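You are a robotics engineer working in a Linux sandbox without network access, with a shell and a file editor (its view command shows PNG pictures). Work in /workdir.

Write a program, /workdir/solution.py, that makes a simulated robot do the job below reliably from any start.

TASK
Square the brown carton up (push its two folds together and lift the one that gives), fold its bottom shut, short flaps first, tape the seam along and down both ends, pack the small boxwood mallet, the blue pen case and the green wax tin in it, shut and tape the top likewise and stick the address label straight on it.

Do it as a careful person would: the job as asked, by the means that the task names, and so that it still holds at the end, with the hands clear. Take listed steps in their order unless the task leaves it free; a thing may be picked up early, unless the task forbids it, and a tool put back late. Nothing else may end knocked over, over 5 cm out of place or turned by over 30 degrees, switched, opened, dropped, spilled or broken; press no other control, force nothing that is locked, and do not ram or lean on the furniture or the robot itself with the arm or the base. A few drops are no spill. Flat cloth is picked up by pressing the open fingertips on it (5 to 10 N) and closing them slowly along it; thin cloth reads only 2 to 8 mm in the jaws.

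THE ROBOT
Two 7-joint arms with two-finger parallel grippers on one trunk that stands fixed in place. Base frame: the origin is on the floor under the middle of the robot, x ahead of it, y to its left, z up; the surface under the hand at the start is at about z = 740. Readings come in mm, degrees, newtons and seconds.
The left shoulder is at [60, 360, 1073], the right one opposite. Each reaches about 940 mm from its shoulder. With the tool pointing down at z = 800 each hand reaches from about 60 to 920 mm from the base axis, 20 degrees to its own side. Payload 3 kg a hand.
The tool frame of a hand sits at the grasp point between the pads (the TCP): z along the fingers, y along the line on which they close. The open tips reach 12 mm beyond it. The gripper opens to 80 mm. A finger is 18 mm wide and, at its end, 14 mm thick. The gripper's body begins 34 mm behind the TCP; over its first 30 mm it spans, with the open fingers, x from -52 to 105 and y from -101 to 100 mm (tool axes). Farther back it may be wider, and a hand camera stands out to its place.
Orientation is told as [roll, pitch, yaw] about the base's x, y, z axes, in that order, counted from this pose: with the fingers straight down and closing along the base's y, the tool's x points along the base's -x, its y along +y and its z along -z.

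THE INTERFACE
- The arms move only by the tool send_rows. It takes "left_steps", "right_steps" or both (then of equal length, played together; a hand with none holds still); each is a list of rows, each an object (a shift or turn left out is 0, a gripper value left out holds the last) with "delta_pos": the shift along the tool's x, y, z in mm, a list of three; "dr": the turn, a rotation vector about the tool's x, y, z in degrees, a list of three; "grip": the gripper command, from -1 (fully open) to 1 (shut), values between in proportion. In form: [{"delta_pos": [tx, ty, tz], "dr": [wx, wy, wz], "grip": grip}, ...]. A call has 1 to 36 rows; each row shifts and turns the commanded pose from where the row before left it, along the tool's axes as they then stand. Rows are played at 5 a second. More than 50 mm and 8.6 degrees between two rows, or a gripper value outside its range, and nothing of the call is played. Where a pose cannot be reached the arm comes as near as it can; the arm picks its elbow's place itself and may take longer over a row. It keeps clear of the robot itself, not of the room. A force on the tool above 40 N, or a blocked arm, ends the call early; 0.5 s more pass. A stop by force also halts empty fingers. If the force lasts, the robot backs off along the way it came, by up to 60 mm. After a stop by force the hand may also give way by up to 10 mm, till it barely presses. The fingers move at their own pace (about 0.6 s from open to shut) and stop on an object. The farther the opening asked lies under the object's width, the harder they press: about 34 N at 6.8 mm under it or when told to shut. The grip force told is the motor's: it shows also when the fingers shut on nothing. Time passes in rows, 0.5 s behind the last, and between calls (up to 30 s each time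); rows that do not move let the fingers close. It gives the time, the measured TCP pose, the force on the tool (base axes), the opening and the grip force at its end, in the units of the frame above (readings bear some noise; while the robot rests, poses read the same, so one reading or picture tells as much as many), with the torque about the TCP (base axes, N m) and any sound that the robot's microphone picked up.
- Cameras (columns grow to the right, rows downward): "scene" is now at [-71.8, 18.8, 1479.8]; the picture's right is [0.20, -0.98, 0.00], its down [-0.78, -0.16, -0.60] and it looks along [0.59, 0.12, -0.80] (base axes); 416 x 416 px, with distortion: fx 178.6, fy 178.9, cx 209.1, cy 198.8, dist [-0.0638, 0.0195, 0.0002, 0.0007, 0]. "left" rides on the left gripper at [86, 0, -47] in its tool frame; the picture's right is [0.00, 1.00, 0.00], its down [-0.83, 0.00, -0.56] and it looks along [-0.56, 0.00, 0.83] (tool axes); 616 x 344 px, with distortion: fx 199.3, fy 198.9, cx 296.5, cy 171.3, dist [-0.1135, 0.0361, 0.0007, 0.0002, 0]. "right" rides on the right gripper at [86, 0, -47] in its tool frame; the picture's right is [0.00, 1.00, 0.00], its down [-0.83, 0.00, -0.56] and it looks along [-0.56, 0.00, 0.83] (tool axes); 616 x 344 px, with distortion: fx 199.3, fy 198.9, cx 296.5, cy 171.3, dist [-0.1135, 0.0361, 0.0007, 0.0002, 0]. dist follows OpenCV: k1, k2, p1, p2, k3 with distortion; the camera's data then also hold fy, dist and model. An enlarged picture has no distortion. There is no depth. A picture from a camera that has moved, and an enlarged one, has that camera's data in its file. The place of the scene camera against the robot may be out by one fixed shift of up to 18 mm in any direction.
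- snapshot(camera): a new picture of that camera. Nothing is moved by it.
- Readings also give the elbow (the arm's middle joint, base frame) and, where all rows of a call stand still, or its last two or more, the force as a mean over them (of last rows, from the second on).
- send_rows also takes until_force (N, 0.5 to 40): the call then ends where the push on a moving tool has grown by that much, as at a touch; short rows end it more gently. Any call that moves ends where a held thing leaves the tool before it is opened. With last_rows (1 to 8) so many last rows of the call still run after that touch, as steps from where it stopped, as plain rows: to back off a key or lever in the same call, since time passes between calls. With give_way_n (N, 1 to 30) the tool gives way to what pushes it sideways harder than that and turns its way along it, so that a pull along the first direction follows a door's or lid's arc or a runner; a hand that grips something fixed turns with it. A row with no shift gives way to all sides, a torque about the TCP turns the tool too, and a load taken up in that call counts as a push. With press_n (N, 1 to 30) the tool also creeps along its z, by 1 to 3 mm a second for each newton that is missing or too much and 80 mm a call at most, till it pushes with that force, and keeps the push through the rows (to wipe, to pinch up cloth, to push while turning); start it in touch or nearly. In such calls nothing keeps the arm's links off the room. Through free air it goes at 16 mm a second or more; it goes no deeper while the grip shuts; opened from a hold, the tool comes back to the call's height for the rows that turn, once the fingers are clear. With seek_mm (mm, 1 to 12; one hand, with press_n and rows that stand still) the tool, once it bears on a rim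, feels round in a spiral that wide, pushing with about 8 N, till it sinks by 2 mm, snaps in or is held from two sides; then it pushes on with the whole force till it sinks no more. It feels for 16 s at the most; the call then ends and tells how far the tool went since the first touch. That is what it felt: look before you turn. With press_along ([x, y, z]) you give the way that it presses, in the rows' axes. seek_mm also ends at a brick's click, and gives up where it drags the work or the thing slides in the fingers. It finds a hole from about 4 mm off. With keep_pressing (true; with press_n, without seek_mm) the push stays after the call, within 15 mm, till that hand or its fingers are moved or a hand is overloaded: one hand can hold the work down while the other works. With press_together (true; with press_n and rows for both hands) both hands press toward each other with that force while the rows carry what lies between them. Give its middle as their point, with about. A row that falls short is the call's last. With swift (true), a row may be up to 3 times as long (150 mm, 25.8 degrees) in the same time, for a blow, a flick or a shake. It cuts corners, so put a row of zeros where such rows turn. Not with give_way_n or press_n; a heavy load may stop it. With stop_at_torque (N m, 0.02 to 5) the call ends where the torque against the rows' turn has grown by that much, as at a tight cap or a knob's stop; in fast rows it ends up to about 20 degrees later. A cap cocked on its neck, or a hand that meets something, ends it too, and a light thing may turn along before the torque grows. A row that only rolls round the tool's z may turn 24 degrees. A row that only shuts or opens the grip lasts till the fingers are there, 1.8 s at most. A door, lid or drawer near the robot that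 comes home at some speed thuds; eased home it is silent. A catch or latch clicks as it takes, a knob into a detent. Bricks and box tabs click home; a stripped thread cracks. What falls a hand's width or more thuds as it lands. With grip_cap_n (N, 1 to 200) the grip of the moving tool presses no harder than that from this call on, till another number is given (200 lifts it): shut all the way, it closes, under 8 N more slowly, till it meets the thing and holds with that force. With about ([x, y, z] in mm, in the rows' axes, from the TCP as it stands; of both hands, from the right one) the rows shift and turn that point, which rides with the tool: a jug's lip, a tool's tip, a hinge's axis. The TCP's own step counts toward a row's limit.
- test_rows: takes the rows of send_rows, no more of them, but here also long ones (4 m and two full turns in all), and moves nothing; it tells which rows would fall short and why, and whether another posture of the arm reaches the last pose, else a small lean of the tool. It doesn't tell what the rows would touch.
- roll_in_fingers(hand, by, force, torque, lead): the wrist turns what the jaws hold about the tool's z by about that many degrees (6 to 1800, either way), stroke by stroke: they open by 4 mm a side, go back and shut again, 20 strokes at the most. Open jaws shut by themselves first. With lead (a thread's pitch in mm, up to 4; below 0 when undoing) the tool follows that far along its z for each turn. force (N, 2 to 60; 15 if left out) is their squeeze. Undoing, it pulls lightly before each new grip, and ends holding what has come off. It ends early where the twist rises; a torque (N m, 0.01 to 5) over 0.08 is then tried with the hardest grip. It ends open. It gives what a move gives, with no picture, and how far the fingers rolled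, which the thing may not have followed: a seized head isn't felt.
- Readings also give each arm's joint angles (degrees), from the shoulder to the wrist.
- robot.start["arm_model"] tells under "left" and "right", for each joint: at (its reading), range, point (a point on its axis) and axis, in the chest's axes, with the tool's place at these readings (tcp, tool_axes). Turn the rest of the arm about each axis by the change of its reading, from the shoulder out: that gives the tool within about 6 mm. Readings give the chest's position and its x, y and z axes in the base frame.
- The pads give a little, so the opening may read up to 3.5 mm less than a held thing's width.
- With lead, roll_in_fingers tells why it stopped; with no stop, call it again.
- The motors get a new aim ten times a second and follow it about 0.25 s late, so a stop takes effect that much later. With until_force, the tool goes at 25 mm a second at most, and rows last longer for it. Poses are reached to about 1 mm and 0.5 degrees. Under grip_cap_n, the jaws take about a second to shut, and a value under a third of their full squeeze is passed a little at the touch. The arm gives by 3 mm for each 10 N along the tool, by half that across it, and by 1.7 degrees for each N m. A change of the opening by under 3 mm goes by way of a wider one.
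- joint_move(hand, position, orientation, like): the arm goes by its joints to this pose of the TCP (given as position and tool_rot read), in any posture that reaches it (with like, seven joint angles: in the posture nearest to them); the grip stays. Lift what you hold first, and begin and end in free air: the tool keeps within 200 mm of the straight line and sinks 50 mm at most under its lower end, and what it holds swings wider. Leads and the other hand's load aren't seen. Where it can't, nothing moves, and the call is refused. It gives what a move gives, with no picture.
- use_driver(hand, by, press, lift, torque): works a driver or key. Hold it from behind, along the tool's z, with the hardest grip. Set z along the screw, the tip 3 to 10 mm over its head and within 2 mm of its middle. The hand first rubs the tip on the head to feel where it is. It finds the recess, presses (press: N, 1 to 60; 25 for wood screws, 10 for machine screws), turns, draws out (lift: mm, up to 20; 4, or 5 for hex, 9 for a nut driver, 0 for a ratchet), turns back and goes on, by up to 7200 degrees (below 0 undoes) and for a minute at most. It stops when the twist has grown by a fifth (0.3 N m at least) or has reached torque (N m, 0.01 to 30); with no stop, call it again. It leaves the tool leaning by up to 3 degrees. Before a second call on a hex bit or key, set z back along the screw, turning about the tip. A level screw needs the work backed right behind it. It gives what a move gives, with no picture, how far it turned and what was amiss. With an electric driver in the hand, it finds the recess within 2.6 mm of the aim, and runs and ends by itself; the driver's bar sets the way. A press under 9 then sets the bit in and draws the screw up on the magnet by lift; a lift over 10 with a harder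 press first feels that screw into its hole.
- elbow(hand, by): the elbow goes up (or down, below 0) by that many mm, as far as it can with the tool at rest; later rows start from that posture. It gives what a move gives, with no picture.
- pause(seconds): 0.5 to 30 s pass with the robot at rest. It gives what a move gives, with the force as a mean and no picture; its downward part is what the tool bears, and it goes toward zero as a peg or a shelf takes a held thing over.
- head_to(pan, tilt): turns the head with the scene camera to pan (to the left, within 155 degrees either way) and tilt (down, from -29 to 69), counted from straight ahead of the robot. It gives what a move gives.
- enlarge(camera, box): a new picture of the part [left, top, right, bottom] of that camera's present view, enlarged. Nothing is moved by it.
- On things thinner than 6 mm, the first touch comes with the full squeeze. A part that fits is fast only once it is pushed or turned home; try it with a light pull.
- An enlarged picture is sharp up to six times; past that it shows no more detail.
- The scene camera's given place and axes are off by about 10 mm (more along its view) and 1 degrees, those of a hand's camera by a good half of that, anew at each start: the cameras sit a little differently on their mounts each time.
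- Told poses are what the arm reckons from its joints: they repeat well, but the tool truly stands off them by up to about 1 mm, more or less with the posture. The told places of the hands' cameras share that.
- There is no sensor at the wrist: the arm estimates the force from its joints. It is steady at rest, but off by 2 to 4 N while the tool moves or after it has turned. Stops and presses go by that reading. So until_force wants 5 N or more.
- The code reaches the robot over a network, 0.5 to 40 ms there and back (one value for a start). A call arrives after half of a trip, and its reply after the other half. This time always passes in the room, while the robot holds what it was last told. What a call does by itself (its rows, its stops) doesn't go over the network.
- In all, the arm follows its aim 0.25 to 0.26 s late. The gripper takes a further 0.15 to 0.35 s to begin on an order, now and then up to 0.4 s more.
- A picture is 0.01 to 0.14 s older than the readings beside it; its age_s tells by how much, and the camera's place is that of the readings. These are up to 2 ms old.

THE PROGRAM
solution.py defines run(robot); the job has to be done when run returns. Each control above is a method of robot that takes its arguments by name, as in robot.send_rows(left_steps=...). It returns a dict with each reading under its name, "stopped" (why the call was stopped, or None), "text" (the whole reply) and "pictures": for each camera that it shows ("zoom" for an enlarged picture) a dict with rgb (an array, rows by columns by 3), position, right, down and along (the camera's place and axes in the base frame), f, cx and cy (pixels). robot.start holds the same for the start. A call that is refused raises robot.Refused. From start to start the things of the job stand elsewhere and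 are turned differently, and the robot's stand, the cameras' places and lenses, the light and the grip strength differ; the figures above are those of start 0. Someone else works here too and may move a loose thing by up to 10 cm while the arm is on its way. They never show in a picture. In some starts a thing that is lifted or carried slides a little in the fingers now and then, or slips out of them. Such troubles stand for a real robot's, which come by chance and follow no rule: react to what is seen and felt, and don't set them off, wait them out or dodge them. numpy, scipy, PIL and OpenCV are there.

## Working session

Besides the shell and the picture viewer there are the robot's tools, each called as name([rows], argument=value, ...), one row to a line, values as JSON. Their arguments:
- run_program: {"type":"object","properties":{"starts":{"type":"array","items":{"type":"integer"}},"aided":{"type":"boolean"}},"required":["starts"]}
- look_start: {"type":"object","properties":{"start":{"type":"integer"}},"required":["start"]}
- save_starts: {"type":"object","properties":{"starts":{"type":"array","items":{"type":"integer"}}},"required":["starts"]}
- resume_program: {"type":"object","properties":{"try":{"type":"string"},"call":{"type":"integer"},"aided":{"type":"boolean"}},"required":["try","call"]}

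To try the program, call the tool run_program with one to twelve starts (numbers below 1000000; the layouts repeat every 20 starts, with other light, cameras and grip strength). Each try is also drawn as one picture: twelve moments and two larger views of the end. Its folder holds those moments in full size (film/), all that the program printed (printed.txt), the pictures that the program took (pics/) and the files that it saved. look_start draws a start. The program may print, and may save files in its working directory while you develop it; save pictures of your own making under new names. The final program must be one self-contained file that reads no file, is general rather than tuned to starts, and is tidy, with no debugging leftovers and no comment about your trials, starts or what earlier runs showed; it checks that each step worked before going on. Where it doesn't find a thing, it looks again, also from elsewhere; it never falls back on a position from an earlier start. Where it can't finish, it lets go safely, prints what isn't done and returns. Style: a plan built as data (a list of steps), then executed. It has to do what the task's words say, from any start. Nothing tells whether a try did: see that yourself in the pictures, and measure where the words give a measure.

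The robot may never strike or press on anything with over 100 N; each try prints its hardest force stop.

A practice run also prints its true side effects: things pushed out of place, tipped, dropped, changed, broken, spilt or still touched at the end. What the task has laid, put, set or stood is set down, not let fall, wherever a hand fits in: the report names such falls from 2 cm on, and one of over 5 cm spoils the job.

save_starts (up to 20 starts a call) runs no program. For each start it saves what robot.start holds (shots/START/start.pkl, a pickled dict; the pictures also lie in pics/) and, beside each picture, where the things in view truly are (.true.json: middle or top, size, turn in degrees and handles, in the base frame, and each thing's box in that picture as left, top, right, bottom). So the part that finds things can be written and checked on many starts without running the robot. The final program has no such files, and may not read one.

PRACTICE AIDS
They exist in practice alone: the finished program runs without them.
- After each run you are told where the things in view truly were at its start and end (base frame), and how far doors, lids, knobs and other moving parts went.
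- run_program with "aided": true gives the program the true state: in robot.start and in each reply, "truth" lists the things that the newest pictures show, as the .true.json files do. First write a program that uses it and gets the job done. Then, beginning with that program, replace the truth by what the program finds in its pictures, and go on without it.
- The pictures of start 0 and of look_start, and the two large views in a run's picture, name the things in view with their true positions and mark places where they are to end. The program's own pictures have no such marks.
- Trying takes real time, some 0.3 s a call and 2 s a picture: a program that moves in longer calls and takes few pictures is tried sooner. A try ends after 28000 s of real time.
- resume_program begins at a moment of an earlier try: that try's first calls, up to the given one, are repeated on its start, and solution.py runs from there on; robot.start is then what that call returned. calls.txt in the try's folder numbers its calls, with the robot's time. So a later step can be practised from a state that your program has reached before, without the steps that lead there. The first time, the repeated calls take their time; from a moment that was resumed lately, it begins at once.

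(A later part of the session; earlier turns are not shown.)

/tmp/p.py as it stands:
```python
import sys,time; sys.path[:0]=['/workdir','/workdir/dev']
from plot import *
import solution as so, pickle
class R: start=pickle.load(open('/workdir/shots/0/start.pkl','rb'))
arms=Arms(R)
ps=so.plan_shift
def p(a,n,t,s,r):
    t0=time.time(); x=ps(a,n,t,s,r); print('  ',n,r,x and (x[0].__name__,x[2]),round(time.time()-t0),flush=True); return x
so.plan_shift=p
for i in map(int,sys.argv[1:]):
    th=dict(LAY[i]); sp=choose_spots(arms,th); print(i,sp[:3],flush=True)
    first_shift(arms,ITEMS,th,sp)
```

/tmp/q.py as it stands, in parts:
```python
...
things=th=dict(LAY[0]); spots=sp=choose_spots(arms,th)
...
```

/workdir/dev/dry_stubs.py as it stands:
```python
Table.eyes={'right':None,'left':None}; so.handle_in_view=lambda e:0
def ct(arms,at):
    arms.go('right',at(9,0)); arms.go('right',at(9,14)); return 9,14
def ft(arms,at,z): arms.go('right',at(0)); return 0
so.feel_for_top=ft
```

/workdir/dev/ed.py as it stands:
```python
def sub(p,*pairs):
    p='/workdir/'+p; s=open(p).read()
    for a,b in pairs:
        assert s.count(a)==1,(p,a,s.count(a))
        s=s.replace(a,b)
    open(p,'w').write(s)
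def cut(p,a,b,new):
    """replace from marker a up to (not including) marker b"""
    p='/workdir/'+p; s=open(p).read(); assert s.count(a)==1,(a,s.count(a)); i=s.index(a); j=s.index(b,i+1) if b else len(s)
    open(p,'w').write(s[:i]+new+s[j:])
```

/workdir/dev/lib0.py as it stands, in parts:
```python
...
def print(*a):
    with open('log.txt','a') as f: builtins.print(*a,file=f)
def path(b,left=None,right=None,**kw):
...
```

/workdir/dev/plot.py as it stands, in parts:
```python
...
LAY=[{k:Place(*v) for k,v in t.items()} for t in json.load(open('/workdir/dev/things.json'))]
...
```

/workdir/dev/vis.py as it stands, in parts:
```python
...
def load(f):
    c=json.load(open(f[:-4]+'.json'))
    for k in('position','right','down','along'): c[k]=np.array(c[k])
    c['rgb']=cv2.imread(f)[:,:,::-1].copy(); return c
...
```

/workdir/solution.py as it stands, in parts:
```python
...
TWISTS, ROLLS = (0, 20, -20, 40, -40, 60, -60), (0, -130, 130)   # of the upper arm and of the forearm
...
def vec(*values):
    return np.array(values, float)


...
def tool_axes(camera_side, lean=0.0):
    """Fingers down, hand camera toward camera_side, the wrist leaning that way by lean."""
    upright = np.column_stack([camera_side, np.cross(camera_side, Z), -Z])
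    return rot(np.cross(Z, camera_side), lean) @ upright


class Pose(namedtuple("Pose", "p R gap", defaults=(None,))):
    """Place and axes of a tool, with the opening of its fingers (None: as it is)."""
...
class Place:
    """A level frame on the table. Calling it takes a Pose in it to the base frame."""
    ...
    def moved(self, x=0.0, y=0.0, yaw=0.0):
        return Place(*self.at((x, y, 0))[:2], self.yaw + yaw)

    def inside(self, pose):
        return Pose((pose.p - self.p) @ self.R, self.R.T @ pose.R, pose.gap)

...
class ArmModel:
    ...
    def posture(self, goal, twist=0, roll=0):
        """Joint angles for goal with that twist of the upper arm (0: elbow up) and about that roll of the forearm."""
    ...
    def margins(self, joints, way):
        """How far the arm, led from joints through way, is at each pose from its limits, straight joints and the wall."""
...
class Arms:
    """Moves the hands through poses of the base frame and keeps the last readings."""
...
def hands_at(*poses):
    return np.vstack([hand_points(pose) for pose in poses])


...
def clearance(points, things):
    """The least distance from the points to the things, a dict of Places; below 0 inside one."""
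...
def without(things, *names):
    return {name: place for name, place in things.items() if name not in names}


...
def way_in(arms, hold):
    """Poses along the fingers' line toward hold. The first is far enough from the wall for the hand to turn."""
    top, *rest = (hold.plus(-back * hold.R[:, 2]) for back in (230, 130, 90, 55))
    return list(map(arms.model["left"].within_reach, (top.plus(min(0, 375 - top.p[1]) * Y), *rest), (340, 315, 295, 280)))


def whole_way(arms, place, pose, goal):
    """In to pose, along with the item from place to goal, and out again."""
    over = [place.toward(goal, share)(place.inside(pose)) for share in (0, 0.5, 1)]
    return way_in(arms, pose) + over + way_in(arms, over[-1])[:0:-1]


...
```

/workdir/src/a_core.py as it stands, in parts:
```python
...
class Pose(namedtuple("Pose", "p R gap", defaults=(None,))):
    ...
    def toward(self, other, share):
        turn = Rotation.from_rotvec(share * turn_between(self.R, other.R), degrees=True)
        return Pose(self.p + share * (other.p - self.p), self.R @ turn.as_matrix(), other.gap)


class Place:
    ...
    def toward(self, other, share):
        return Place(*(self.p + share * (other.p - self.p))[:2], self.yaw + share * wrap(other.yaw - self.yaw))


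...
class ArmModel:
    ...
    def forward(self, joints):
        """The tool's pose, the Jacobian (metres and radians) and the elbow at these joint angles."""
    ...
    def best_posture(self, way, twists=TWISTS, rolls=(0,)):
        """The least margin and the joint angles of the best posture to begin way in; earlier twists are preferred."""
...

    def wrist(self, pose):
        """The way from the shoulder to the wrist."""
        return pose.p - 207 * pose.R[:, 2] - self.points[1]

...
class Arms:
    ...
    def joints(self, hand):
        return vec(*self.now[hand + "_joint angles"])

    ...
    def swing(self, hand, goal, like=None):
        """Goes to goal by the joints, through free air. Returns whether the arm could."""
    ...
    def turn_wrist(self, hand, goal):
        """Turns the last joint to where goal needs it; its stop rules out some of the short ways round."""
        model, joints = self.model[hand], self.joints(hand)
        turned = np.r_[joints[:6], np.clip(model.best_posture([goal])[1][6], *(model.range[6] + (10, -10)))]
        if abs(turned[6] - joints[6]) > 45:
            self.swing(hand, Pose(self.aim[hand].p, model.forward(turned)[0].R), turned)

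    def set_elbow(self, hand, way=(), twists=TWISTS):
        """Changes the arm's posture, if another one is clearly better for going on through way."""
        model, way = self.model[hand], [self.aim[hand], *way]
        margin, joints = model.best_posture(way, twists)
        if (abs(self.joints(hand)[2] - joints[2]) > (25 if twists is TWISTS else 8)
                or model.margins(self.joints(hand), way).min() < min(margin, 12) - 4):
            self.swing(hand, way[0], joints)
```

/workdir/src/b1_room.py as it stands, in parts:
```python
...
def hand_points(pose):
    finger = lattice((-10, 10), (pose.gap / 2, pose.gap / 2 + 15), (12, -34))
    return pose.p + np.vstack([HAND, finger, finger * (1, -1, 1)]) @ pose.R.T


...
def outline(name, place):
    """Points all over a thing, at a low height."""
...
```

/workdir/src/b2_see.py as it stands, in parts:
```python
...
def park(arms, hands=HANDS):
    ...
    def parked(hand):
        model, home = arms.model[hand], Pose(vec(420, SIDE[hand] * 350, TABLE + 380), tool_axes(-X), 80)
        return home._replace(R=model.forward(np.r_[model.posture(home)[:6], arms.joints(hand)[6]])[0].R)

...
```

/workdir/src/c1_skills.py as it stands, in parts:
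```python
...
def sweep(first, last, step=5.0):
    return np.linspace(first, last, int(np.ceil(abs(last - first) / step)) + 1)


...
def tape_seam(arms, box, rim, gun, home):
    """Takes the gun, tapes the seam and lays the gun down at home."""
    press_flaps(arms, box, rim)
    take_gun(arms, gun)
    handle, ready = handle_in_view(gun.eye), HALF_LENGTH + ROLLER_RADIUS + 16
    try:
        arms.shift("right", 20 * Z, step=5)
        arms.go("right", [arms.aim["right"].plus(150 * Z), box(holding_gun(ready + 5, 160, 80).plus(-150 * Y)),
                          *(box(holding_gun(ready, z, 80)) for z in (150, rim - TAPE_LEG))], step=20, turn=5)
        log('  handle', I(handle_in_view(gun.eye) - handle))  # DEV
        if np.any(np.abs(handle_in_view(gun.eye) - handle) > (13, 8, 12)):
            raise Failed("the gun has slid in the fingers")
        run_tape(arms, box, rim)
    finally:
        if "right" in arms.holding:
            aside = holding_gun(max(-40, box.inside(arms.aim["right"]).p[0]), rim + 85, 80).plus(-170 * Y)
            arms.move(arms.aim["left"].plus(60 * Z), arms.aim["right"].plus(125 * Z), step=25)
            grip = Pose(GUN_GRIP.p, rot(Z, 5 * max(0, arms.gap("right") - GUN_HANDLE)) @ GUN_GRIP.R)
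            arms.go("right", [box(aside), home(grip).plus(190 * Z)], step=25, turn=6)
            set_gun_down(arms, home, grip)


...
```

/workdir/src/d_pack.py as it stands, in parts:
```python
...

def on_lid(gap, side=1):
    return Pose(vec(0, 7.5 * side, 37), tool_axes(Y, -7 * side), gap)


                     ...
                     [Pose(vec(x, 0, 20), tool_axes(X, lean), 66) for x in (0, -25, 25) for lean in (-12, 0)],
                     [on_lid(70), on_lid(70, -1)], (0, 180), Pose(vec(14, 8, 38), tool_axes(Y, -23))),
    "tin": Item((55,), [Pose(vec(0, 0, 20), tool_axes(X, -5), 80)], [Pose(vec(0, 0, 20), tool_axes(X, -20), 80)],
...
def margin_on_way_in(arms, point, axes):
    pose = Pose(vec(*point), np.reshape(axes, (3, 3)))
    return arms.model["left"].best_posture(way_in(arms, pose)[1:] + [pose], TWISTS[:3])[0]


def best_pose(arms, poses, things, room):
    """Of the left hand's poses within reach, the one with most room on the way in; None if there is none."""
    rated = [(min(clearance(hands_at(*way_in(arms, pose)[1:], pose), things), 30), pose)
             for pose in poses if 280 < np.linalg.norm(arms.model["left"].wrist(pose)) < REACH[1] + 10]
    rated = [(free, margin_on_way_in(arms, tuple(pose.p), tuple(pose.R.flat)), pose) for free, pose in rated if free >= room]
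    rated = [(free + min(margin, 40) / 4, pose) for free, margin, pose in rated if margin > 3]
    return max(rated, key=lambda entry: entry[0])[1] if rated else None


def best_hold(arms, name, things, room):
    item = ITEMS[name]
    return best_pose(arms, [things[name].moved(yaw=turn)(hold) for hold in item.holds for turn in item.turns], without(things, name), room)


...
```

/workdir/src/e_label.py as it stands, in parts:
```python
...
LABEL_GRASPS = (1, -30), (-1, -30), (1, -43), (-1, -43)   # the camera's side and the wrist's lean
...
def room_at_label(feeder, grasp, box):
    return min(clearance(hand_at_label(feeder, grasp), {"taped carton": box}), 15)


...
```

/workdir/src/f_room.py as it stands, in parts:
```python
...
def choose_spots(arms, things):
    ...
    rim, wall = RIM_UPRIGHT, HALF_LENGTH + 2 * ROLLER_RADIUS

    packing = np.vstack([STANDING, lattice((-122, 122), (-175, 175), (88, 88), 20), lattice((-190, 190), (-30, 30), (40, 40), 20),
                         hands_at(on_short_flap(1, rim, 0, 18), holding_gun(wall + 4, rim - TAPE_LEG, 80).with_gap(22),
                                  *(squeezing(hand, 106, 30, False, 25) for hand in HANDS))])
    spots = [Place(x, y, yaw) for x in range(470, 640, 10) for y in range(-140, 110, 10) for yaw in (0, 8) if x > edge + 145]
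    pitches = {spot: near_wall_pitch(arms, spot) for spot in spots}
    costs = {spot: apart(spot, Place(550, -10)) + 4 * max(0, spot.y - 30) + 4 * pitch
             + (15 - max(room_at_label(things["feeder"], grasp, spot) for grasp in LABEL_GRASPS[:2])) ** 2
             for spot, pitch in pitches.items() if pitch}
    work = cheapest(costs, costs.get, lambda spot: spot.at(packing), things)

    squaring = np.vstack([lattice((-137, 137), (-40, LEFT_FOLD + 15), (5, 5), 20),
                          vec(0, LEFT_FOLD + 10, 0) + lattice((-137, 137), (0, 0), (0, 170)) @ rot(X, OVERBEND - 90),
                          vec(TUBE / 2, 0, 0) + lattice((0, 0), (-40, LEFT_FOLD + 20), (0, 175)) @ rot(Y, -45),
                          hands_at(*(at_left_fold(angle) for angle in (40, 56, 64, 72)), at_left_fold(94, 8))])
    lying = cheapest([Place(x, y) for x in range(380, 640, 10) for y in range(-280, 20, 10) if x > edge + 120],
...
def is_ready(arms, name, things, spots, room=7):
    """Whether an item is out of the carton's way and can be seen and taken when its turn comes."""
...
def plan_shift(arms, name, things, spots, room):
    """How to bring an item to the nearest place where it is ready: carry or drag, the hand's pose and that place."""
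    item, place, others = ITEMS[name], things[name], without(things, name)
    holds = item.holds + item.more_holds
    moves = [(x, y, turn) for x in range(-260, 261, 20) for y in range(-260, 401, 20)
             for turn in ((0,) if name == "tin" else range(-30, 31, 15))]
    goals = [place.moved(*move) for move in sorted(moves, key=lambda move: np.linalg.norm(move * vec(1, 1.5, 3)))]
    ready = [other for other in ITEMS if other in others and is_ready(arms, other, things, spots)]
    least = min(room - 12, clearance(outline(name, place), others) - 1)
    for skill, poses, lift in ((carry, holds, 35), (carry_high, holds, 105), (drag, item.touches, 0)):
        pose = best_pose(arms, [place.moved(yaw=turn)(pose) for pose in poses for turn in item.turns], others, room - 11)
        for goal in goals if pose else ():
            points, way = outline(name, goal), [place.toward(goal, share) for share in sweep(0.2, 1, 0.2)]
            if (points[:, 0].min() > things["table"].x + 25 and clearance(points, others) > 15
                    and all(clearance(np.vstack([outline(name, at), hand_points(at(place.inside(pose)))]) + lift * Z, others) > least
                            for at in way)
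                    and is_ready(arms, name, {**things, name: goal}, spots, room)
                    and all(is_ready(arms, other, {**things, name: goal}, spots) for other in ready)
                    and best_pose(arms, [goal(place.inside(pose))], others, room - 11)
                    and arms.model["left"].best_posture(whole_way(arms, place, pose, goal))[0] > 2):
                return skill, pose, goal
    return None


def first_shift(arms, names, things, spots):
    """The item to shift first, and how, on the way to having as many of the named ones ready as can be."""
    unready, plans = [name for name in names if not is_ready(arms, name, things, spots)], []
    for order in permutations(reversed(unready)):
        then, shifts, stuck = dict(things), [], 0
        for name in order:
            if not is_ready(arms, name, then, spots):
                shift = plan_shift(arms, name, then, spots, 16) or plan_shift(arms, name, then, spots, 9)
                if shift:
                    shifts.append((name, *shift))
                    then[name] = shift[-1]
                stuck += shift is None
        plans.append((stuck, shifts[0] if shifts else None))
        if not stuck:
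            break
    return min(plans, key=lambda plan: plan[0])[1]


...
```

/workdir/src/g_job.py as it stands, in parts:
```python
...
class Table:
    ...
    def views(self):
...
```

```bash
cd /workdir; sed -i "18s/h+'_wrist_force':/h+'_wrist_torque':[0,0,0],h+'_wrist_force':/" dev/dry.py; timeout 570 dev/dry 0 1 5 19 17 8| sed 's/| pac[a-z]*\/lay_in flapshand=.@. *//g' | cut -c1-600;  sed 's/ [a-z][a-z]:-\?[0-9]*//g' runs/083_start36/log.txt | grep -B14 -A3 "^FAIL pack the tin" | cut -c1-250
```

```text
0 (450,-70,20) (470,-150,0) (530,-20,0) 400s FAIL pack the pen case there is no room to take the pen case | tapbot/run_tape rJ4=2@30 | tapbot/push_roller rJ4=2@4
1 (550,-160,0) (550,-220,0) (590,-120,0) 786s | tapbot/run_tape rJ4=0@30 | tapbot/push_roller rJ4=1@4 
5 (450,-100,0) (490,-160,0) (570,-60,0) 786s | tapbot/run_tape rJ4=1@30 | tapbot/push_roller rJ4=1@4 
19 (440,-110,-10) (480,-240,0) (540,-140,8) 793s | folshobot/fold_short_flaps gap=9@6 | tapbot/run_tape rJ4=3@30 
17 (340,-70,10) (400,-170,0) (520,-20,8) 815s | tapbot/run_tape rJ4=1@30 | tapbot/push_roller rJ4=2@4 | taptop/tape_seam rleaflet=9@7 rHleaflet=2@7 | taptop/push_roller rleaflet=12@4 rHleaflet=3@4
8 (360,-10,0) (400,-120,0) (470,50,0) 820s 
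285 swing t566 l[523,-66,1000] F[0,-2,-1] g80 q[45,28,1,88,-12,81,-32] 
287 hover t567 l[601,-55,1000] F[4,0,-2] g80 
289 hover t568 l[601,-56,1035] F[2,0,-2] g80 
290 hover t570 l[474,227,1094] F[2,0,-1] g80 
291 swing t573 l[475,229,1094] F[1,-2,-2] g80 q[-1,-19,19,134,2,68,-37] 
292 hover t575 l[421,348,1121] F[1,-2,-2] g80 
  inside pen case [3879,3791]
== pack the tin
  states 0.49 0.97 0.82 0.29 0.32 (-50, 0) 0.00
  seen box (559,-41,8) 0.97 moved [-0.1,0.1,0.0] err [0.4,-1.7,-0.0]
  seen tin (545,226,-0) 0.99 moved [0.1,0.1,-0.3] err [0.1,-0.4,58.6]
296 swing t582 l[420,350,1120] F[4,1,0] g80 q[-3,-36,4,145,2,70,-198] 
297 hover t584 l[529,238,1000] F[1,0,1] g80 q[13,-7,1,140,3,43,-209] 
298 come_to t587 l[530,239,999] F[2,0,-2] g80 stopped in row 1 (left hand): the arm was blocked (forearm on something outside); the commanded pose is now the measured one
FAIL pack the tin Failed('stopped in row 1 (left hand): the arm was blocked (forearm on something outside); the commanded pose is now the measured one') ['pack:1867', 'take:1267', 'come_to:1262']
299 let_go t588 l[530,239,999] F[2,0,-2] g80 r[420,-350,1119] F[0,-1,-2] g80 
300 swing t591 l[530,239,999] F[4,1,0] g80 q[34,-8,-20,140,-1,43,-206] 
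301 let_go t592 l[528,241,1049] F[5,1,-1] g80 r[420,-350,1168] F[1,-3,-2] g80 
```

```bash
cd /workdir; python3 - <<'E'
import sys; sys.path.insert(0,'dev')
from ed import *
sub('src/e_label.py',('{"taped carton": box}), 15)','{"taped carton": box}), 10)'))
sub('src/f_room.py',('+ (15 - max(room_at_label(things["feeder"], grasp, spot) for grasp in LABEL_GRASPS[:2])) ** 2','+ (10 - max(room_at_label(things["feeder"], grasp, spot) for grasp in LABEL_GRASPS[:2])) ** 2 / 6'))
sub('src/d_pack.py',('(free + min(margin, 40) / 4, pose)','(free + 2 * min(margin, 10) + min(margin, 40) / 4, pose)'))
sub('src/a_core.py',('< min(margin, 12) - 4):','< min(margin - 1, 8)):'))
E
dev/mk; python3 /tmp/q.py
```

```text
0 0 20 3 [   8.   20.    0.  152.  -35.    2. -135.]
0 180 0 20 [ 15.  18.   0. 149.   6.  20.  11.]
1 0 -3 20 [  15.   18.    0.  149.    6.   20. -169.]
1 180 11 3 [  8.  20.   0. 152. -35.   2.  45.]
1.8230402792124858
0 3126 [(442,255,-88), (482,256,-88), (441,275,-88), (481,276,-88), (443,235,-88), (483,236,-88)]
1 1217 [(400,334,-103), (380,333,-88), (400,334,-118), (380,333,-103), (478,376,-58), (498,397,-73)]
2 113 [(462,256,-88), (461,276,-88), (463,236,-88), (461,296,-88), (463,216,-88), (462,256,-103)]
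4 122 [(460,316,-88), (459,336,-88), (440,315,-73), (459,336,-103), (440,335,-73), (479,336,-103)]
5 12 [(440,315,-88), (441,295,-73), (440,335,-88), (440,335,-103), (438,375,-88), (438,395,-88)]
```

```bash
cd /workdir; sed -i 's/ + \[pose\], TWISTS\[:3\])\[0\]/ + [pose])[0]/' src/d_pack.py; dev/mk; timeout 500 python3 /tmp/p.py 0 9 2 7
```

```text
0 ((450,-70,20), (470,-150,0), (530,-20,0))
   pen case 16 None 35
   pen case 9 None 27
9 ((550,-120,0), (550,-130,0), (570,-10,0))
   tin 16 ('carry', (589,389,-0)) 4
   pen case 16 None 6
   pen case 9 ('drag', (661,445,-86)) 2
2 ((350,10,0), (450,-120,0), (490,30,0))
   mallet 16 None 0
   mallet 9 ('carry', (318,379,78)) 1
   tin 16 ('carry', (411,313,-0)) 1
7 ((410,-20,-10), (450,-100,0), (500,30,8))
   mallet 16 ('carry', (344,365,93)) 1
   tin 16 ('carry', (501,282,-0)) 2
```

```bash
cd /workdir; cat > /tmp/q3.py <<'E'
import sys,time,collections; sys.path[:0]=['/workdir','/workdir/dev']
from plot import *
import solution as so, pickle
class R: start=pickle.load(open('/workdir/shots/0/start.pkl','rb'))
arms=Arms(R); m=arms.model['left']
th=dict(LAY[0]); name='pen case'; place=th[name]; others=without(th,name); goal=Place(460,316,-88)
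for lean in (-14,-7,-4,0,4,7):
  for turn in (0,180):
    p=Pose(vec(0,-7.5*np.sign(lean),37),tool_axes(Y,lean),70); pose=place.moved(yaw=turn)(p); g=goal(place.inside(pose))
    print(lean,turn,round(clearance(hands_at(*way_in(arms, pose)[1:], pose),others)),[round(m.margins(m.posture(w[0],t),w).min()) for w in [whole_way(arms,place,pose,goal)] for t in TWISTS],[round(m.posture(g,t)[5]) for t in TWISTS])
E
python3 /tmp/q3.py
```

```text
-14 0 26 [-30, -65, -62, -32, -130, -35, -238] [-1, 6, -9, 15, -18, 33, 31]
-14 180 -5 [28, 12, 28, -25, 29, -62, 20] [29, 30, 31, 33, 35, 46, 49]
-7 0 20 [0, 2, -38, -57, -97, -20, -190] [0, 7, 5, 16, 15, 34, 33]
-7 180 0 [19, 12, 9, -28, -19, -57, -69] [19, 20, 21, 25, 26, 40, 41]
-4 0 16 [3, 4, -26, -42, -122, -12, -164] [4, 9, 8, 18, 17, 35, 34]
-4 180 2 [15, 10, -3, -32, -40, -20, -105] [15, 16, 17, 22, 23, 38, 38]
0 0 11 [9, 7, -15, -37, -76, -3, -136] [9, 12, 12, 19, 19, 36, 36]
0 180 5 [9, 7, -15, -37, -76, 15, -136] [9, 12, 12, 19, 19, 36, 36]
4 0 3 [15, 10, -3, -32, -40, -21, -105] [15, 16, 17, 22, 23, 38, 38]
4 180 9 [4, 4, -26, -42, -122, 14, -164] [4, 9, 8, 18, 17, 35, 34]
7 0 -3 [19, 12, 9, -28, -19, -57, -69] [19, 20, 21, 25, 26, 40, 41]
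7 180 11 [0, 2, -38, -57, -98, 12, -190] [0, 7, 5, 16, 15, 34, 33]
```

```bash
cd /workdir; python3 - <<'E'
import sys; sys.path.insert(0,'dev')
from ed import *
sub('src/d_pack.py',
('''def on_lid(gap, side=1):
    return Pose(vec(0, 7.5 * side, 37), tool_axes(Y, -7 * side), gap)
''','''def on_lid(gap):
    return Pose(vec(0, 7.5, 37), tool_axes(Y, -7), gap)
'''),('[on_lid(70), on_lid(70, -1)]','[on_lid(70)]'),
('''def best_pose(arms, poses, things, room):
    """Of the left hand's poses within reach, the one with most room on the way in; None if there is none."""''',
'''def good_poses(arms, poses, things, room):
    """Those of the left hand's poses that are within reach and have that room on the way in, the best first."""'''),
('''    return max(rated, key=lambda entry: entry[0])[1] if rated else None
''','''    return [pose for _, pose in sorted(rated, key=lambda entry: -entry[0])]
'''),
('''    return best_pose(arms, [things[name].moved(yaw=turn)(hold) for hold in item.holds for turn in item.turns], without(things, name), room)
''','''    holds = [things[name].moved(yaw=turn)(hold) for hold in item.holds for turn in item.turns]
    return next(iter(good_poses(arms, holds, without(things, name), room)), None)
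'''),('free + 2 * min(margin, 10)','free + 3 * min(margin, 10)'))
s=open('src/f_room.py').read()
a=s.index('    for skill, poses, lift in ((carry'); b=s.index('def first_shift')
s=s[:a]+'''    means = [(skill, lift, pose) for skill, lift, poses in ((carry, 35, holds), (carry_high, 105, holds), (drag, 0, item.touches))
             for pose in good_poses(arms, [place.moved(yaw=turn)(pose) for pose in poses for turn in item.turns], others, room - 11)[:2]]
    for (skill, lift, pose), goal in product(means, goals):
        points, way = outline(name, goal), [place.toward(goal, share) for share in sweep(0.2, 1, 0.2)]
        if (points[:, 0].min() > things["table"].x + 25 and clearance(points, others) > 15
                and all(clearance(np.vstack([outline(name, at), hand_points(at(place.inside(pose)))]) + lift * Z, others) > least
                        for at in way)
                and is_ready(arms, name, {**things, name: goal}, spots, room)
                and all(is_ready(arms, other, {**things, name: goal}, spots) for other in ready)
                and good_poses(arms, [goal(place.inside(pose))], others, room - 11)
                and arms.model["left"].best_posture(whole_way(arms, place, pose, goal))[0] > 2):
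            return skill, pose, goal
    return None


'''+s[b:]
open('src/f_room.py','w').write(s)
sub('src/c1_skills.py',('> (13, 8, 12)','> (13, 13, 12)'))
E
grep -n best_pose src/*.py dev/*.py | cut -c1-100; timeout 570 dev/dry 0 1 5 19 3 16| sed 's/| pac[a-z]*\/lay_in flapshand=.@. *//g' | cut -c1-600; sed 's/ [a-z][a-z]:-\?[0-9]*//g' runs/083_start28/log.txt | grep -B22 -A12 "^FAIL make" | cut -c1-130 | grep -v hover
```

```text
0 (450,-70,20) (470,-150,0) (530,-20,0) 793s | makroo/feel lHfeeder=-0@5 | makroo/drag lHfeeder=-0@5 | tapbot/run_tape rJ4=2@30 | tapbot/push_roller rJ4=2@4 
1 (550,-160,0) (550,-180,0) (590,-80,0) 771s | tapbot/run_tape rJ4=2@30 | tapbot/push_roller rJ4=2@4 
5 (470,-90,0) (490,-130,0) (560,-30,8) 788s | tapbot/run_tape rJ4=3@30 
19 (450,-150,-20) (470,-200,0) (570,-80,8) 784s | folshobot/fold_short_flaps gap=14@6j | tapbot/run_tape rJ4=3@30 | folshotop/park gap=13@6
3 (420,-110,-10) (480,-170,0) (550,-40,0) 835s | squcarup/slide_flat gap=13@11 | tapbot/run_tape rJ4=1@30 | tapbot/push_roller rJ4=1@4 | pacpencas/come_to lJ7=0@1 
16 (450,-130,-20) (490,-180,0) (560,-40,8) 818s | tapbot/run_tape rJ4=2@30 | tapbot/push_roller rJ4=3@4 
45 swing t73 l[420,350,1120] F[0,0,1] g80 q[3,-36,-1,145,-1,70,-106] 
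  seen pen case (468,288,-85) 1.00 moved [0.2,-0.0,-0.0] err [-1.2,0.1,0.4]
  seen tin (393,316,0) 0.99 moved [-0.1,-0.1,0.2] err [-1.5,-0.3,85.2]
  seen mallet (382,460,94) 0.87 moved [-1.2,0.5,-0.2] err [-0.8,0.5,0.4]
  shift pen case drag (468,288,-85) (530,475,-85)
49 swing t82 l[420,350,1120] F[1,4,-1] g80 q[2,-36,-1,145,0,70,12] 
51 swing t85 l[488,290,1006] F[3,3,2] g70 q[28,-12,-18,140,-2,58,16] 
52 come_to t86 l[467,288,832] F[2,2,-1] g70 
  confirm navy [2.2,0.3,0.1] 1.00
54 feel t89 l[460,287,781] F[1,4,0] g70 
55 feel t90 l[460,287,779] F[2,4,-1] g70 
56 feel t91 l[460,287,778] F[2,4,-1] g70 
57 feel t92 l[460,287,777] F[2,4,-1] g70 
58 feel t94 l[460,287,775] F[2,4,-1] g70 
59 feel t95 l[460,287,774] F[2,4,-1] g70 
60 feel t96 l[460,287,772] F[1,4,-1] g70 
61 feel t97 l[460,287,770] F[1,4,-1] g70 
62 feel t98 l[461,287,768] F[1,4,-2] g70 
63 feel t99 l[460,287,768] F[1,3,-2] g70 
FAIL make room Failed('the fingers meet nothing') ['make_room:1717', 'make_ready:1728', 'drag:1295', 'feel:1224']
64 let_go t101 l[460,287,768] F[1,3,-2] g80 r[420,-350,1120] F[0,-1,0] g80 
65 let_go t102 l[464,288,817] F[1,4,-2] g80 r[420,-350,1169] F[1,0,0] g80 
67 swing t105 l[463,288,962] F[2,3,1] g80 q[12,-11,-2,147,2,50,14] 
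  review pen case (486,383,-84) [17.8,94.7,0.6] 1.00
  spots (400,20,-10) (400,-50,0) (470,50,0)
  seen pen case (486,383,-84) 1.00 moved [0.1,-0.0,-0.0] err [-2.2,-0.3,0.0]
  seen tin (394,316,-0) 1.00 moved [0.0,0.1,-0.4] err [-1.5,-0.2,84.8]
  seen mallet (382,460,94) 0.88 moved [0.1,-0.1,0.1] err [-0.7,0.4,0.4]
  shift pen case drag (486,383,-84) (537,469,-84)
```

```bash
cd /workdir; python3 - <<'E'
import sys; sys.path.insert(0,'dev')
from ed import *
sub('src/a_core.py',
('''        turned = np.r_[joints[:6], np.clip(model.best_posture([goal])[1][6], *(model.range[6] + (10, -10)))]
        if abs(turned[6] - joints[6]) > 45:
            self.swing(hand, Pose(self.aim[hand].p, model.forward(turned)[0].R), turned)
''','''        needed = model.best_posture([goal])[1]
        turned = model.with_wrist(joints, needed[6])
        if abs(turned[6] - joints[6]) > 45:
            self.swing(hand, Pose(self.aim[hand].p, model.forward(turned)[0].R), turned)
        if abs(turned[6] - needed[6]) > 3:   # rows that run into the stop would throw the elbow out
            self.swing(hand, goal, needed)
'''),
('''    def wrist(self, pose):''','''    def with_wrist(self, joints, angle):
        """The joint angles with the last one at angle, or as near as keeps it well off its stop."""
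        return np.r_[joints[:6], np.clip(angle, *(self.range[6] + (22, -22)))]

    def wrist(self, pose):'''))
sub('src/b2_see.py',('np.r_[model.posture(home)[:6], arms.joints(hand)[6]]','model.with_wrist(model.posture(home), arms.joints(hand)[6])'))
sub('src/d_pack.py',('best_posture(way_in(arms, pose)[1:] + [pose])','best_posture(way_in(arms, pose) + [pose])'))
E
(timeout 1500 dev/dry > /tmp/dry.txt 2>&1 &); cat src/c2_square.py; sleep 500
```

```text
# ---------------------------------------------------------------- squaring the carton up

# The flat carton's Place: its middle, x away from the bottom flaps. The right fold is the one that gives.
LEFT_FOLD, LONG_WALL, SHORT_WALL, TUBE = 205.0, 240.0, 170.0, 272.0
FLAT_ANGLE, CARRY_ANGLE, SQUARE_ENOUGH, OVERBEND = 2.2, 38.0, 81.0, 135.0


def tube_corners(angle):
    """The corners of the lying carton with its short walls raised by angle."""
    lower = cuboid((-TUBE / 2, TUBE / 2 + 3), (LEFT_FOLD + 2, LEFT_FOLD - LONG_WALL - 2), (0,))
    return np.vstack([lower, lower + vec(0, -SHORT_WALL * cos(angle), SHORT_WALL * sin(angle) + CARD)])


def at_left_fold(angle, off=0.0):
    """The left hand backs off as the wall comes up, to keep its body clear of it."""
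    up = np.interp(angle, [56, 72], [0, 32])
    back = max(0, *(43 - (height + up) * cos(angle) / sin(angle) for height in (56, 94)))
    beside = np.interp(angle, [12, 30, 45, 60, 85, 94], [6, 9, 10, 14, 11, 10])
    return Pose(vec(0, LEFT_FOLD + beside + back + off, 15.3 + up), tool_axes(Y), 60)


def at_right_fold(angle, off=0.0):
    """The right fingers lift their fold, which then nests between them and the palm to be pushed over.

    They lean away while they slide down, or the step above the pads would catch on the fold.
    """
    fold = vec(0, LEFT_FOLD - LONG_WALL - SHORT_WALL * cos(angle), 2 + SHORT_WALL * sin(angle))
    tilt = rot(X, -np.interp(angle, [72, 84, 90, 94, 117], [0, -12, -7, 0, 25]))
    normal = rot(X, 90 - angle) @ -Y if angle > 80 else tilt @ -Y
    beside = np.interp(angle, [12, 30], [-3, 2]) + off - min(normal @ tilt @ vec(0, 9, z) for z in (-12, 34))
    palm = min((tilt @ vec(0, y, z))[2] for y, z in ((10, 34), (20, 35), (52, 44)))
    z = np.interp(angle, [8, 20, 84, 91, 97, 108, 115], [41.5, 40.5, 40, 5, 1.5, 0, 1.7]) + (off if angle > 80 else 0) - palm
    y = (beside - normal[2] * z) / normal[1] + np.interp(angle, [97, 135], [0, 10])
    return Pose(fold + vec(0, y, z), tilt @ tool_axes(-Y), 60)


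def at_fold(hand, angle, off=0.0):
    return (at_left_fold if hand == "left" else at_right_fold)(angle, off)


def slide_flat(arms, flat, way):
    """Presses the fingertips of both hands on the flat carton and leads it through the Places of way."""
    def on(hand, place, height):
        R = rot(Y, forward) @ tool_axes(SIDE[hand] * Y, 14)
        return place.moved(yaw=-(way[0].yaw + way[-1].yaw) / 2)(Pose(vec(0, SIDE[hand] * 95, 14 + 0.45 * forward + height), R, 30))

    forward = np.interp(min(flat.x, way[-1].x), [360, 480], [18, 0])   # keeps the wrists bent close to the trunk
    hover(arms, 160, **{hand: on(hand, flat, 0) for hand in HANDS})
    arms.move(*(on(hand, flat, 40) for hand in HANDS))
    flat.confirm()
    heights = {hand: 9 + feel(arms, hand, on(hand, flat, 9), 4) for hand in HANDS}
    arms.move(*([on(hand, place, heights[hand]) for place in way] for hand in HANDS), step=10)
    arms.move(*(on(hand, way[-1], 100) for hand in HANDS))


def squeeze(arms, place):
    """How hard the hands push toward each other across place."""
    return (arms.force("left") - arms.force("right")) @ place.R[:, 1] / 2


def open_flat(arms, flat, angle, lying):
    """Pushes the folds together, lifts the right one from angle and carries the half-open carton to lying."""
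    hover(arms, 110 + SHORT_WALL * sin(angle), **{hand: flat(at_fold(hand, angle, 12)) for hand in HANDS})
    both(arms, flat, lambda hand: [at_fold(hand, angle, 12).plus(20 * Z)], step=25)
    flat.confirm()
    both(arms, flat, lambda hand: [at_fold(hand, angle, 12)], step=7, dwell=3)
    free, press = squeeze(arms, flat), 0.0
    angles = sweep(angle + 2.4, max(angle + 4, CARRY_ANGLE), 1.5)
    both(arms, flat, lambda hand: [at_fold(hand, angle), at_fold(hand, angles[0])], step=2, dwell=2)
    while angle < 6 and press < 15 and squeeze(arms, flat) - free < 24:
        press += 1.5
        both(arms, flat, lambda hand: [at_fold(hand, angles[0], -press)], dwell=2)

    def lifting(hand):
        return [at_fold(hand, a, np.interp(a, [6, 14], [-press, 0])) for a in angles]

    both(arms, flat, lifting, dwell=2)
    if squeeze(arms, flat) - free > 14:
        both(arms, flat, lambda hand: lifting(hand)[::-1] + [at_fold(hand, angle), at_fold(hand, angle, 12)])
        raise Failed("the carton tips up instead of opening")
    arms.move(*([flat.toward(lying, share)(at_fold(hand, angles[-1])) for share in sweep(0, 1, 0.2)] for hand in HANDS), step=8)
    return angles[-1]


def overbend(arms, lying, angle):
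    """Raises the walls from angle to well past square, so that they spring back to square."""
    free, down = arms.force("right")[2], 0.0
    both(arms, lying, lambda hand: [at_fold(hand, a) for a in (*sweep(angle, 82, 3), *sweep(84, 94, 0.7))], dwell=2)
    while down < 8 and arms.force("right")[2] - free < 10:   # pins the carton to the table
        down += 1
        arms.go("right", lying(at_right_fold(94)).plus(-down * Z), dwell=2)
    arms.go("left", [lying(at_left_fold(94, off)).plus(up * Z) for off, up in ((6, 0), (10, 60), (60, 160), (160, 220))])
    arms.go("right", [lying(at_right_fold(a)).plus(-np.interp(a, [94, 100, 125], [down, 0.6 * down, 0]) * Z)
                      for a in sweep(95, OVERBEND, 1.5)], dwell=2)
    arms.wait(22)
    arms.go("right", [lying(at_right_fold(a, np.interp(a, [100, 135], [7, 0]))) for a in sweep(133, 94, 3)])
    arms.go("right", [lying(at_right_fold(94, 7).plus(vec(0, y, z))) for y, z in ((-20, 5), (-40, 10), (-50, 80))], step=15)


def stood_up(lying):
    return lying.moved(21, LEFT_FOLD - LONG_WALL / 2, 90)


def stand_up(arms, lying, angle, way):
    """Hooks the upper bottom flap, tips the carton on its far end and carries it through the Places of way."""
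    height = SHORT_WALL * sin(angle) + 2

    def at(tip, under=0.0, gap=None):
        R = rot(Y, max(tip, 45) - 90) @ tool_axes(-Y)
        flap = vec(TUBE / 2, LEFT_FOLD - LONG_WALL / 2 - SHORT_WALL * cos(angle), 0) + rot(Y, tip) @ vec(10 - TUBE, 0, height)
        drawn_back = vec(np.interp(tip, [45, 90], [0, -202]), 0, np.interp(tip, [45, 55], [0, 10]))
        return lying(Pose(flap + drawn_back - under * R[:, 1], R, gap))

    before = at(0, 40, 80).plus(vec(-30, 0, -15))
    hover(arms, 260, right=before.plus(-20 * X))
    arms.go("right", before.plus(vec(-20, 0, 20)))
    lying.confirm()
    arms.go("right", [before, before.plus(25 * X)], step=12)
    arms.go("right", [at(a, np.interp(a, [10, 45], [40, 6]), np.interp(a, [10, 45], [80, 12])) for a in sweep(0, 45, 3)])
    arms.go("right", at(45, 0, 0), dwell=3)
    arms.go("right", [at(a) for a in sweep(48, 90, 3)])
    arms.go("right", [box(Pose(vec(0, -SHORT_WALL / 2, TUBE), tool_axes(-X))) for box in way], step=12, turn=5)
    arms.shift("right", -7 * Z, step=3)
    arms.grip("right", 30)
    arms.shift("right", 60 * Z)
```

```bash
cd /workdir; sleep 200; sed 's/| pac[a-z]*\/lay_in flapshand=.@. *//g; s/| tapbot\/[a-z_]* rJ4=[0-9@]* *//g' /tmp/dry.txt | cut -c1-260; python3 - <<'E'
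import pickle,cv2
f=open('/workdir/runs/083_start22/views.pkl','rb'); V=[]
for i in range(14): V.append(pickle.load(f))
print([v['fn'][:2] for v in V][8:])
cv2.imwrite('/workdir/view/a.png',cv2.resize(V[11]['picture']['rgb'][...,::-1],(900,900)))
E
```

```text
0 (450,-70,20) (470,-150,0) (530,-20,0) 793s | makroo/feel lHfeeder=-0@5 | makroo/drag lHfeeder=-0@5 
1 (550,-160,0) (550,-180,0) (590,-80,0) 771s 
2 (350,10,0) (450,-120,0) (490,30,0) 824s | makroo/set_down lJ4=3@2 | makroo/come_to lJ7=2@1 | squcarup/slide_flat gap=18@11 
3 (420,-110,-10) (480,-170,0) (550,-40,0) 834s | squcarup/slide_flat gap=13@11 
4 (550,-110,0) (550,-110,0) (570,-10,0) 802s 
5 (470,-90,0) (490,-130,0) (560,-30,8) 787s 
6 (470,-110,0) (490,-140,0) (550,-10,8) 813s 
7 (410,-20,-10) (450,-100,0) (500,20,8) 803s 
8 (360,-10,0) (400,-120,0) (470,50,0) 822s 
9 (550,-120,0) (550,-130,0) (570,-10,0) 822s | makroo/drag lHfeeder=-1@5 lHtable=3@5 
10 (550,-130,-20) (550,-130,0) (570,-10,0) 796s 
11 (340,-80,10) (420,-110,0) (470,50,0) 847s 
12 (450,-40,-20) (490,-150,0) (550,0,0) 827s 
13 (450,-70,20) (470,-160,0) (530,-20,0) 796s 
14 (550,-100,-20) (550,-140,0) (570,-10,0) 836s 
15 (420,-50,-10) (400,-90,0) (500,50,0) 808s | squcarup/slide_flat gap=17@11 | taptop/tape_seam rleaflet=12@7 | taptop/push_roller rleaflet=12@4
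16 (450,-130,-20) (490,-180,0) (560,-40,8) 814s 
17 (340,-70,10) (400,-170,0) (520,-20,8) 803s | taptop/tape_seam rleaflet=9@7 rHleaflet=2@7 | taptop/push_roller rleaflet=12@4 rHleaflet=3@4
18 (450,-60,-20) (490,-90,0) (540,10,0) 798s | squcarup/slide_flat gap=14@11 
19 (450,-150,-20) (470,-200,0) (570,-80,8) 784s | folshobot/fold_short_flaps gap=14@6j | folshotop/park gap=13@6
[['overview', '__init__'], ['follow', 'locate'], ['follow', 'locate'], ['follow', 'locate'], ['follow', 'locate'], ['follow', 'locate']]
```

```bash
cd /workdir; cp -r src dev/bak_8; : > /tmp/e.py; dev/mk /tmp/e.py; python3 -c "import solution"
```

```text
(no output)
```

run_program(starts=[20,21,25,27,23,24,26,30,32,35,37,39], aided=true)

```text
start 20: the program ran to its end; ended at 1077 s after 555 calls; force stops 0; side effects: none; picture: runs/086_start20/film.png
truly, at the start (base frame, mm): brown carton middle [410.0, -5.0, 742.0], turned -90.0 degrees; small boxwood mallet middle [299.0, 252.0, 765.0], turned 0.0 degrees; brown carton inside top [365.0, -5.0, 828.0], turned -90.0 degrees; blue pen case middle [463.0, 255.0, 752.0], turned -88.0 degrees; green wax tin middle [385.0, 210.0, 752.0], turned -90.0 degrees; address label middle [570.0, 235.0, 815.0], turned -90.0 degrees; brown carton back top flap middle [504.0, -175.0, 752.0], turned to 0.0 degrees (shut 90.0, open 0.0); label feeder middle [596.0, 235.0, 777.0], turned -90.0 degrees; brown carton front top flap middle [504.0, -5.0, 742.0], turned to 0.0 degrees (shut 90.0, open 0.0); leaflet middle [809.0, -290.0, 873.0], turned -90.0 degrees; brown carton left top flap middle [500.0, 30.0, 749.0], turned to 0.0 degrees (shut 90.0, open 0.0); brown carton back wall middle [410.0, -175.0, 752.0],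 turned to 178.0 degrees (shut 90.0, open 0.0); brown carton left wall middle [410.0, 30.0, 749.0], turned to 2.0 degrees (shut 90.0, open 0.0); brown carton back bottom flap middle [316.0, -175.0, 752.0], turned to 0.0 degrees (shut 90.0, open 0.0); blue tape gun middle [419.0, -416.0, 769.0], turned 10.0 degrees; brown carton front bottom flap middle [316.0, -5.0, 742.0], turned to 0.0 degrees (shut 90.0, open 0.0)
truly, at the end (base frame, mm): brown carton middle [529.0, 72.0, 792.0], turned -1.0 degrees; address label middle [526.0, 29.0, 845.0], turned -91.0 degrees; blue tape gun middle [420.0, -417.0, 769.0], turned 12.0 degrees; label feeder middle [596.0, 235.0, 777.0], turned -90.0 degrees; brown carton back top flap middle [526.0, -58.0, 843.0], turned to 89.9 degrees (shut 90.0, open 0.0); brown carton back wall middle [526.0, -101.0, 792.0], turned to 90.0 degrees (shut 90.0, open 0.0); brown carton front top flap middle [529.0, 29.0, 843.0], turned to 90.2 degrees (shut 90.0, open 0.0); brown carton left top flap middle [449.0, -13.0, 839.0], turned to 89.9 degrees (shut 90.0, open 0.0)
truly, parts that move: brown carton back top flap turns from 90 (shut) to 0 (open) degrees: 0 at the start, -50.3 to 90.3 on the way, 89.9 at the end; brown carton front top flap turns from 90 (shut) to 0 (open) degrees: 0 at the start, -54.3 to 90.3 on the way, 90.2 at the end; brown carton left top flap turns from 90 (shut) to 0 (open) degrees: 0 at the start, 0 to 107.6 on the way, 89.9 at the end; brown carton back wall turns from 90 (shut) to 0 (open) degrees: 178 at the start, 45 to 178 on the way, 90 at the end; brown carton left wall turns from 90 (shut) to 0 (open) degrees: 2 at the start, 2 to 135 on the way, 90 at the end; brown carton back bottom flap turns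 from 90 (shut) to 0 (open) degrees: 0 at the start, -49.9 to 90.3 on the way, 90 at the end; brown carton front bottom flap turns from 90 (shut) to 0 (open) degrees: 0 at the start, -49.7 to 90.3 on the way, 90 at the end; brown carton left bottom flap turns from 90 (shut) to 0 (open) degrees: 0 at the start, 0 to 109.2 on the way, 89.7 at the end
Trouble in 'tape the top': the gun has slid in the fingers

start 21: the program ran to its end; ended at 907 s after 456 calls; force stops 0; side effects: none; picture: runs/086_start21/film.png
truly, at the start (base frame, mm): brown carton middle [558.0, -3.0, 742.0], turned -95.0 degrees; small boxwood mallet middle [490.0, 254.0, 765.0], turned -1.0 degrees; brown carton inside top [514.0, 1.0, 828.0], turned -95.0 degrees; blue pen case middle [696.0, 211.0, 752.0], turned -95.0 degrees; green wax tin middle [611.0, 173.0, 752.0], turned -71.0 degrees; address label middle [826.0, 132.0, 815.0], turned -80.0 degrees; brown carton back top flap middle [637.0, -181.0, 752.0], turned to 0.0 degrees (shut 90.0, open 0.0); brown carton back wall middle [543.0, -173.0, 752.0], turned to 178.0 degrees (shut 90.0, open 0.0); brown carton front top flap middle [652.0, -12.0, 742.0], turned to 0.0 degrees (shut 90.0, open 0.0); brown carton back bottom flap middle [450.0, -164.0, 752.0], turned to 0.0 degrees (shut 90.0, open 0.0); blue tape gun middle [710.0, -427.0, 769.0], turned 10.0 degrees; brown carton left top flap middle [651.0, 24.0, 749.0], turned to 0.0 degrees (shut 90.0, open 0.0); brown carton left wall middle [561.0, 32.0, 749.0], turned to 2.0 degrees (shut 90.0, open 0.0); label feeder middle [852.0, 137.0, 777.0], turned -80.0 degrees; leaflet middle [996.0, -268.0, 873.0], turned -87.0 degrees; brown carton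 front bottom flap middle [465.0, 5.0, 742.0], turned to 0.0 degrees (shut 90.0, open 0.0)
truly, at the end (base frame, mm): brown carton middle [592.0, 13.0, 792.0], turned -1.0 degrees; address label middle [592.0, -30.0, 845.0], turned -91.0 degrees; brown carton back top flap middle [590.0, -117.0, 843.0], turned to 89.9 degrees (shut 90.0, open 0.0); brown carton left top flap middle [512.0, -72.0, 839.0], turned to 89.9 degrees (shut 90.0, open 0.0); brown carton back wall middle [589.0, -161.0, 792.0], turned to 90.1 degrees (shut 90.0, open 0.0); brown carton left wall middle [469.0, -71.0, 792.0], turned to 89.9 degrees (shut 90.0, open 0.0)
truly, parts that move: brown carton back top flap turns from 90 (shut) to 0 (open) degrees: 0 at the start, -50.3 to 90.3 on the way, 89.9 at the end; brown carton back wall turns from 90 (shut) to 0 (open) degrees: 178 at the start, 45 to 178 on the way, 90.1 at the end; brown carton front top flap turns from 90 (shut) to 0 (open) degrees: 0 at the start, -55.1 to 90.3 on the way, 90.2 at the end; brown carton back bottom flap turns from 90 (shut) to 0 (open) degrees: 0 at the start, -49.3 to 90.2 on the way, 90 at the end; brown carton left top flap turns from 90 (shut) to 0 (open) degrees: 0 at the start, 0 to 106.2 on the way, 89.9 at the end; brown carton left wall turns from 90 (shut) to 0 (open) degrees: 2 at the start, 2 to 135 on the way, 89.9 at the end; brown carton front bottom flap turns from 90 (shut) to 0 (open) degrees: 0 at the start, -49.1 to 90.1 on the way, 90 at the end; brown carton left bottom flap turns from 90 (shut) to 0 (open) degrees: 0 at the start, 0 to 107.8 on the way, 89.7 at the end

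start 25: the program ran to its end; ended at 1199 s after 644 calls; force stops 0; side effects: none; picture: runs/086_start25/film.png
truly, at the start (base frame, mm): small boxwood mallet middle [375.0, 287.0, 765.0], turned 3.0 degrees; brown carton inside top [519.0, -35.0, 828.0], turned -106.0 degrees; blue pen case middle [613.0, 202.0, 752.0], turned 44.0 degrees; green wax tin middle [481.0, 263.0, 752.0], turned 55.0 degrees; address label middle [742.0, 199.0, 815.0], turned -77.0 degrees; brown carton back top flap middle [603.0, -237.0, 752.0], turned to 0.0 degrees (shut 90.0, open 0.0); leaflet middle [856.0, -317.0, 873.0], turned -93.0 degrees; brown carton front top flap middle [651.0, -74.0, 742.0], turned to 0.0 degrees (shut 90.0, open 0.0); brown carton left top flap middle [658.0, -39.0, 749.0], turned to 0.0 degrees (shut 90.0, open 0.0); label feeder middle [767.0, 205.0, 777.0], turned -77.0 degrees; brown carton back wall middle [513.0, -210.0, 752.0], turned to 178.0 degrees (shut 90.0, open 0.0); brown carton left wall middle [571.0, -14.0, 749.0], turned to 2.0 degrees (shut 90.0, open 0.0); brown carton left bottom flap middle [485.0, 12.0, 749.0], turned to 0.0 degrees (shut 90.0, open 0.0); brown carton back bottom flap middle [423.0, -184.0, 752.0], turned to 0.0 degrees (shut 90.0, open 0.0); brown carton front bottom flap middle [471.0, -21.0, 742.0], turned to 0.0 degrees (shut 90.0, open 0.0); blue tape gun middle [544.0, -445.0, 769.0], turned 21.0 degrees
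truly, at the end (base frame, mm): brown carton middle [548.0, 64.0, 792.0], turned 7.0 degrees; address label middle [554.0, 19.0, 845.0], turned -84.0 degrees; blue tape gun middle [542.0, -453.0, 769.0], turned 17.0 degrees; brown carton back top flap middle [563.0, -66.0, 843.0], turned to 89.7 degrees (shut 90.0, open 0.0); brown carton left top flap middle [480.0, -32.0, 839.0], turned to 89.9 degrees (shut 90.0, open 0.0); brown carton back wall middle [569.0, -109.0, 792.0], turned to 90.0 degrees (shut 90.0, open 0.0)
truly, parts that move: brown carton back top flap turns from 90 (shut) to 0 (open) degrees: 0 at the start, -50.2 to 90.3 on the way, 89.7 at the end; brown carton front top flap turns from 90 (shut) to 0 (open) degrees: 0 at the start, -55 to 90.3 on the way, 90.2 at the end; brown carton left top flap turns from 90 (shut) to 0 (open) degrees: 0 at the start, 0 to 108 on the way, 89.9 at the end; brown carton back wall turns from 90 (shut) to 0 (open) degrees: 178 at the start, 45 to 178 on the way, 90 at the end; brown carton left wall turns from 90 (shut) to 0 (open) degrees: 2 at the start, 2 to 135 on the way, 90 at the end; brown carton left bottom flap turns from 90 (shut) to 0 (open) degrees: 0 at the start, 0 to 106.7 on the way, 89.7 at the end; brown carton back bottom flap turns from 90 (shut) to 0 (open) degrees: 0 at the start, -49.9 to 90.3 on the way, 90 at the end; brown carton front bottom flap turns from 90 (shut) to 0 (open) degrees: 0 at the start, -49.7 to 90.3 on the way, 90 at the end
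Trouble in 'pack the pen case': it is no longer where it was seen
Trouble in 'tape the top': the gun has slid in the fingers
Trouble in 'tape the top': the gun has slid in the fingers

start 27: the program ran to its end; ended at 869 s after 494 calls; force stops 6, the hardest at 45 N; side effects: none; picture: runs/086_start27/film.png
truly, at the start (base frame, mm): brown carton middle [377.0, 20.0, 742.0], turned -73.0 degrees; small boxwood mallet middle [348.0, 286.0, 765.0], turned 3.0 degrees; brown carton inside top [335.0, 7.0, 828.0], turned -73.0 degrees; blue pen case middle [566.0, 340.0, 752.0], turned -82.0 degrees; green wax tin middle [541.0, 202.0, 752.0], turned 66.0 degrees; address label middle [682.0, 224.0, 815.0], turned -101.0 degrees; brown carton back top flap middle [516.0, -115.0, 752.0], turned to 0.0 degrees (shut 90.0, open 0.0); brown carton front top flap middle [467.0, 48.0, 742.0], turned to 0.0 degrees (shut 90.0, open 0.0); brown carton left top flap middle [453.0, 80.0, 749.0], turned to 0.0 degrees (shut 90.0, open 0.0); brown carton back wall middle [426.0, -142.0, 752.0], turned to 178.0 degrees (shut 90.0, open 0.0); label feeder middle [707.0, 219.0, 777.0], turned -101.0 degrees; leaflet middle [789.0, -287.0, 873.0], turned -90.0 degrees; brown carton left wall middle [367.0, 54.0, 749.0], turned to 2.0 degrees (shut 90.0, open 0.0); blue tape gun middle [512.0, -326.0, 769.0], turned 17.0 degrees; brown carton back bottom flap middle [337.0, -169.0, 752.0], turned to 0.0 degrees (shut 90.0, open 0.0)
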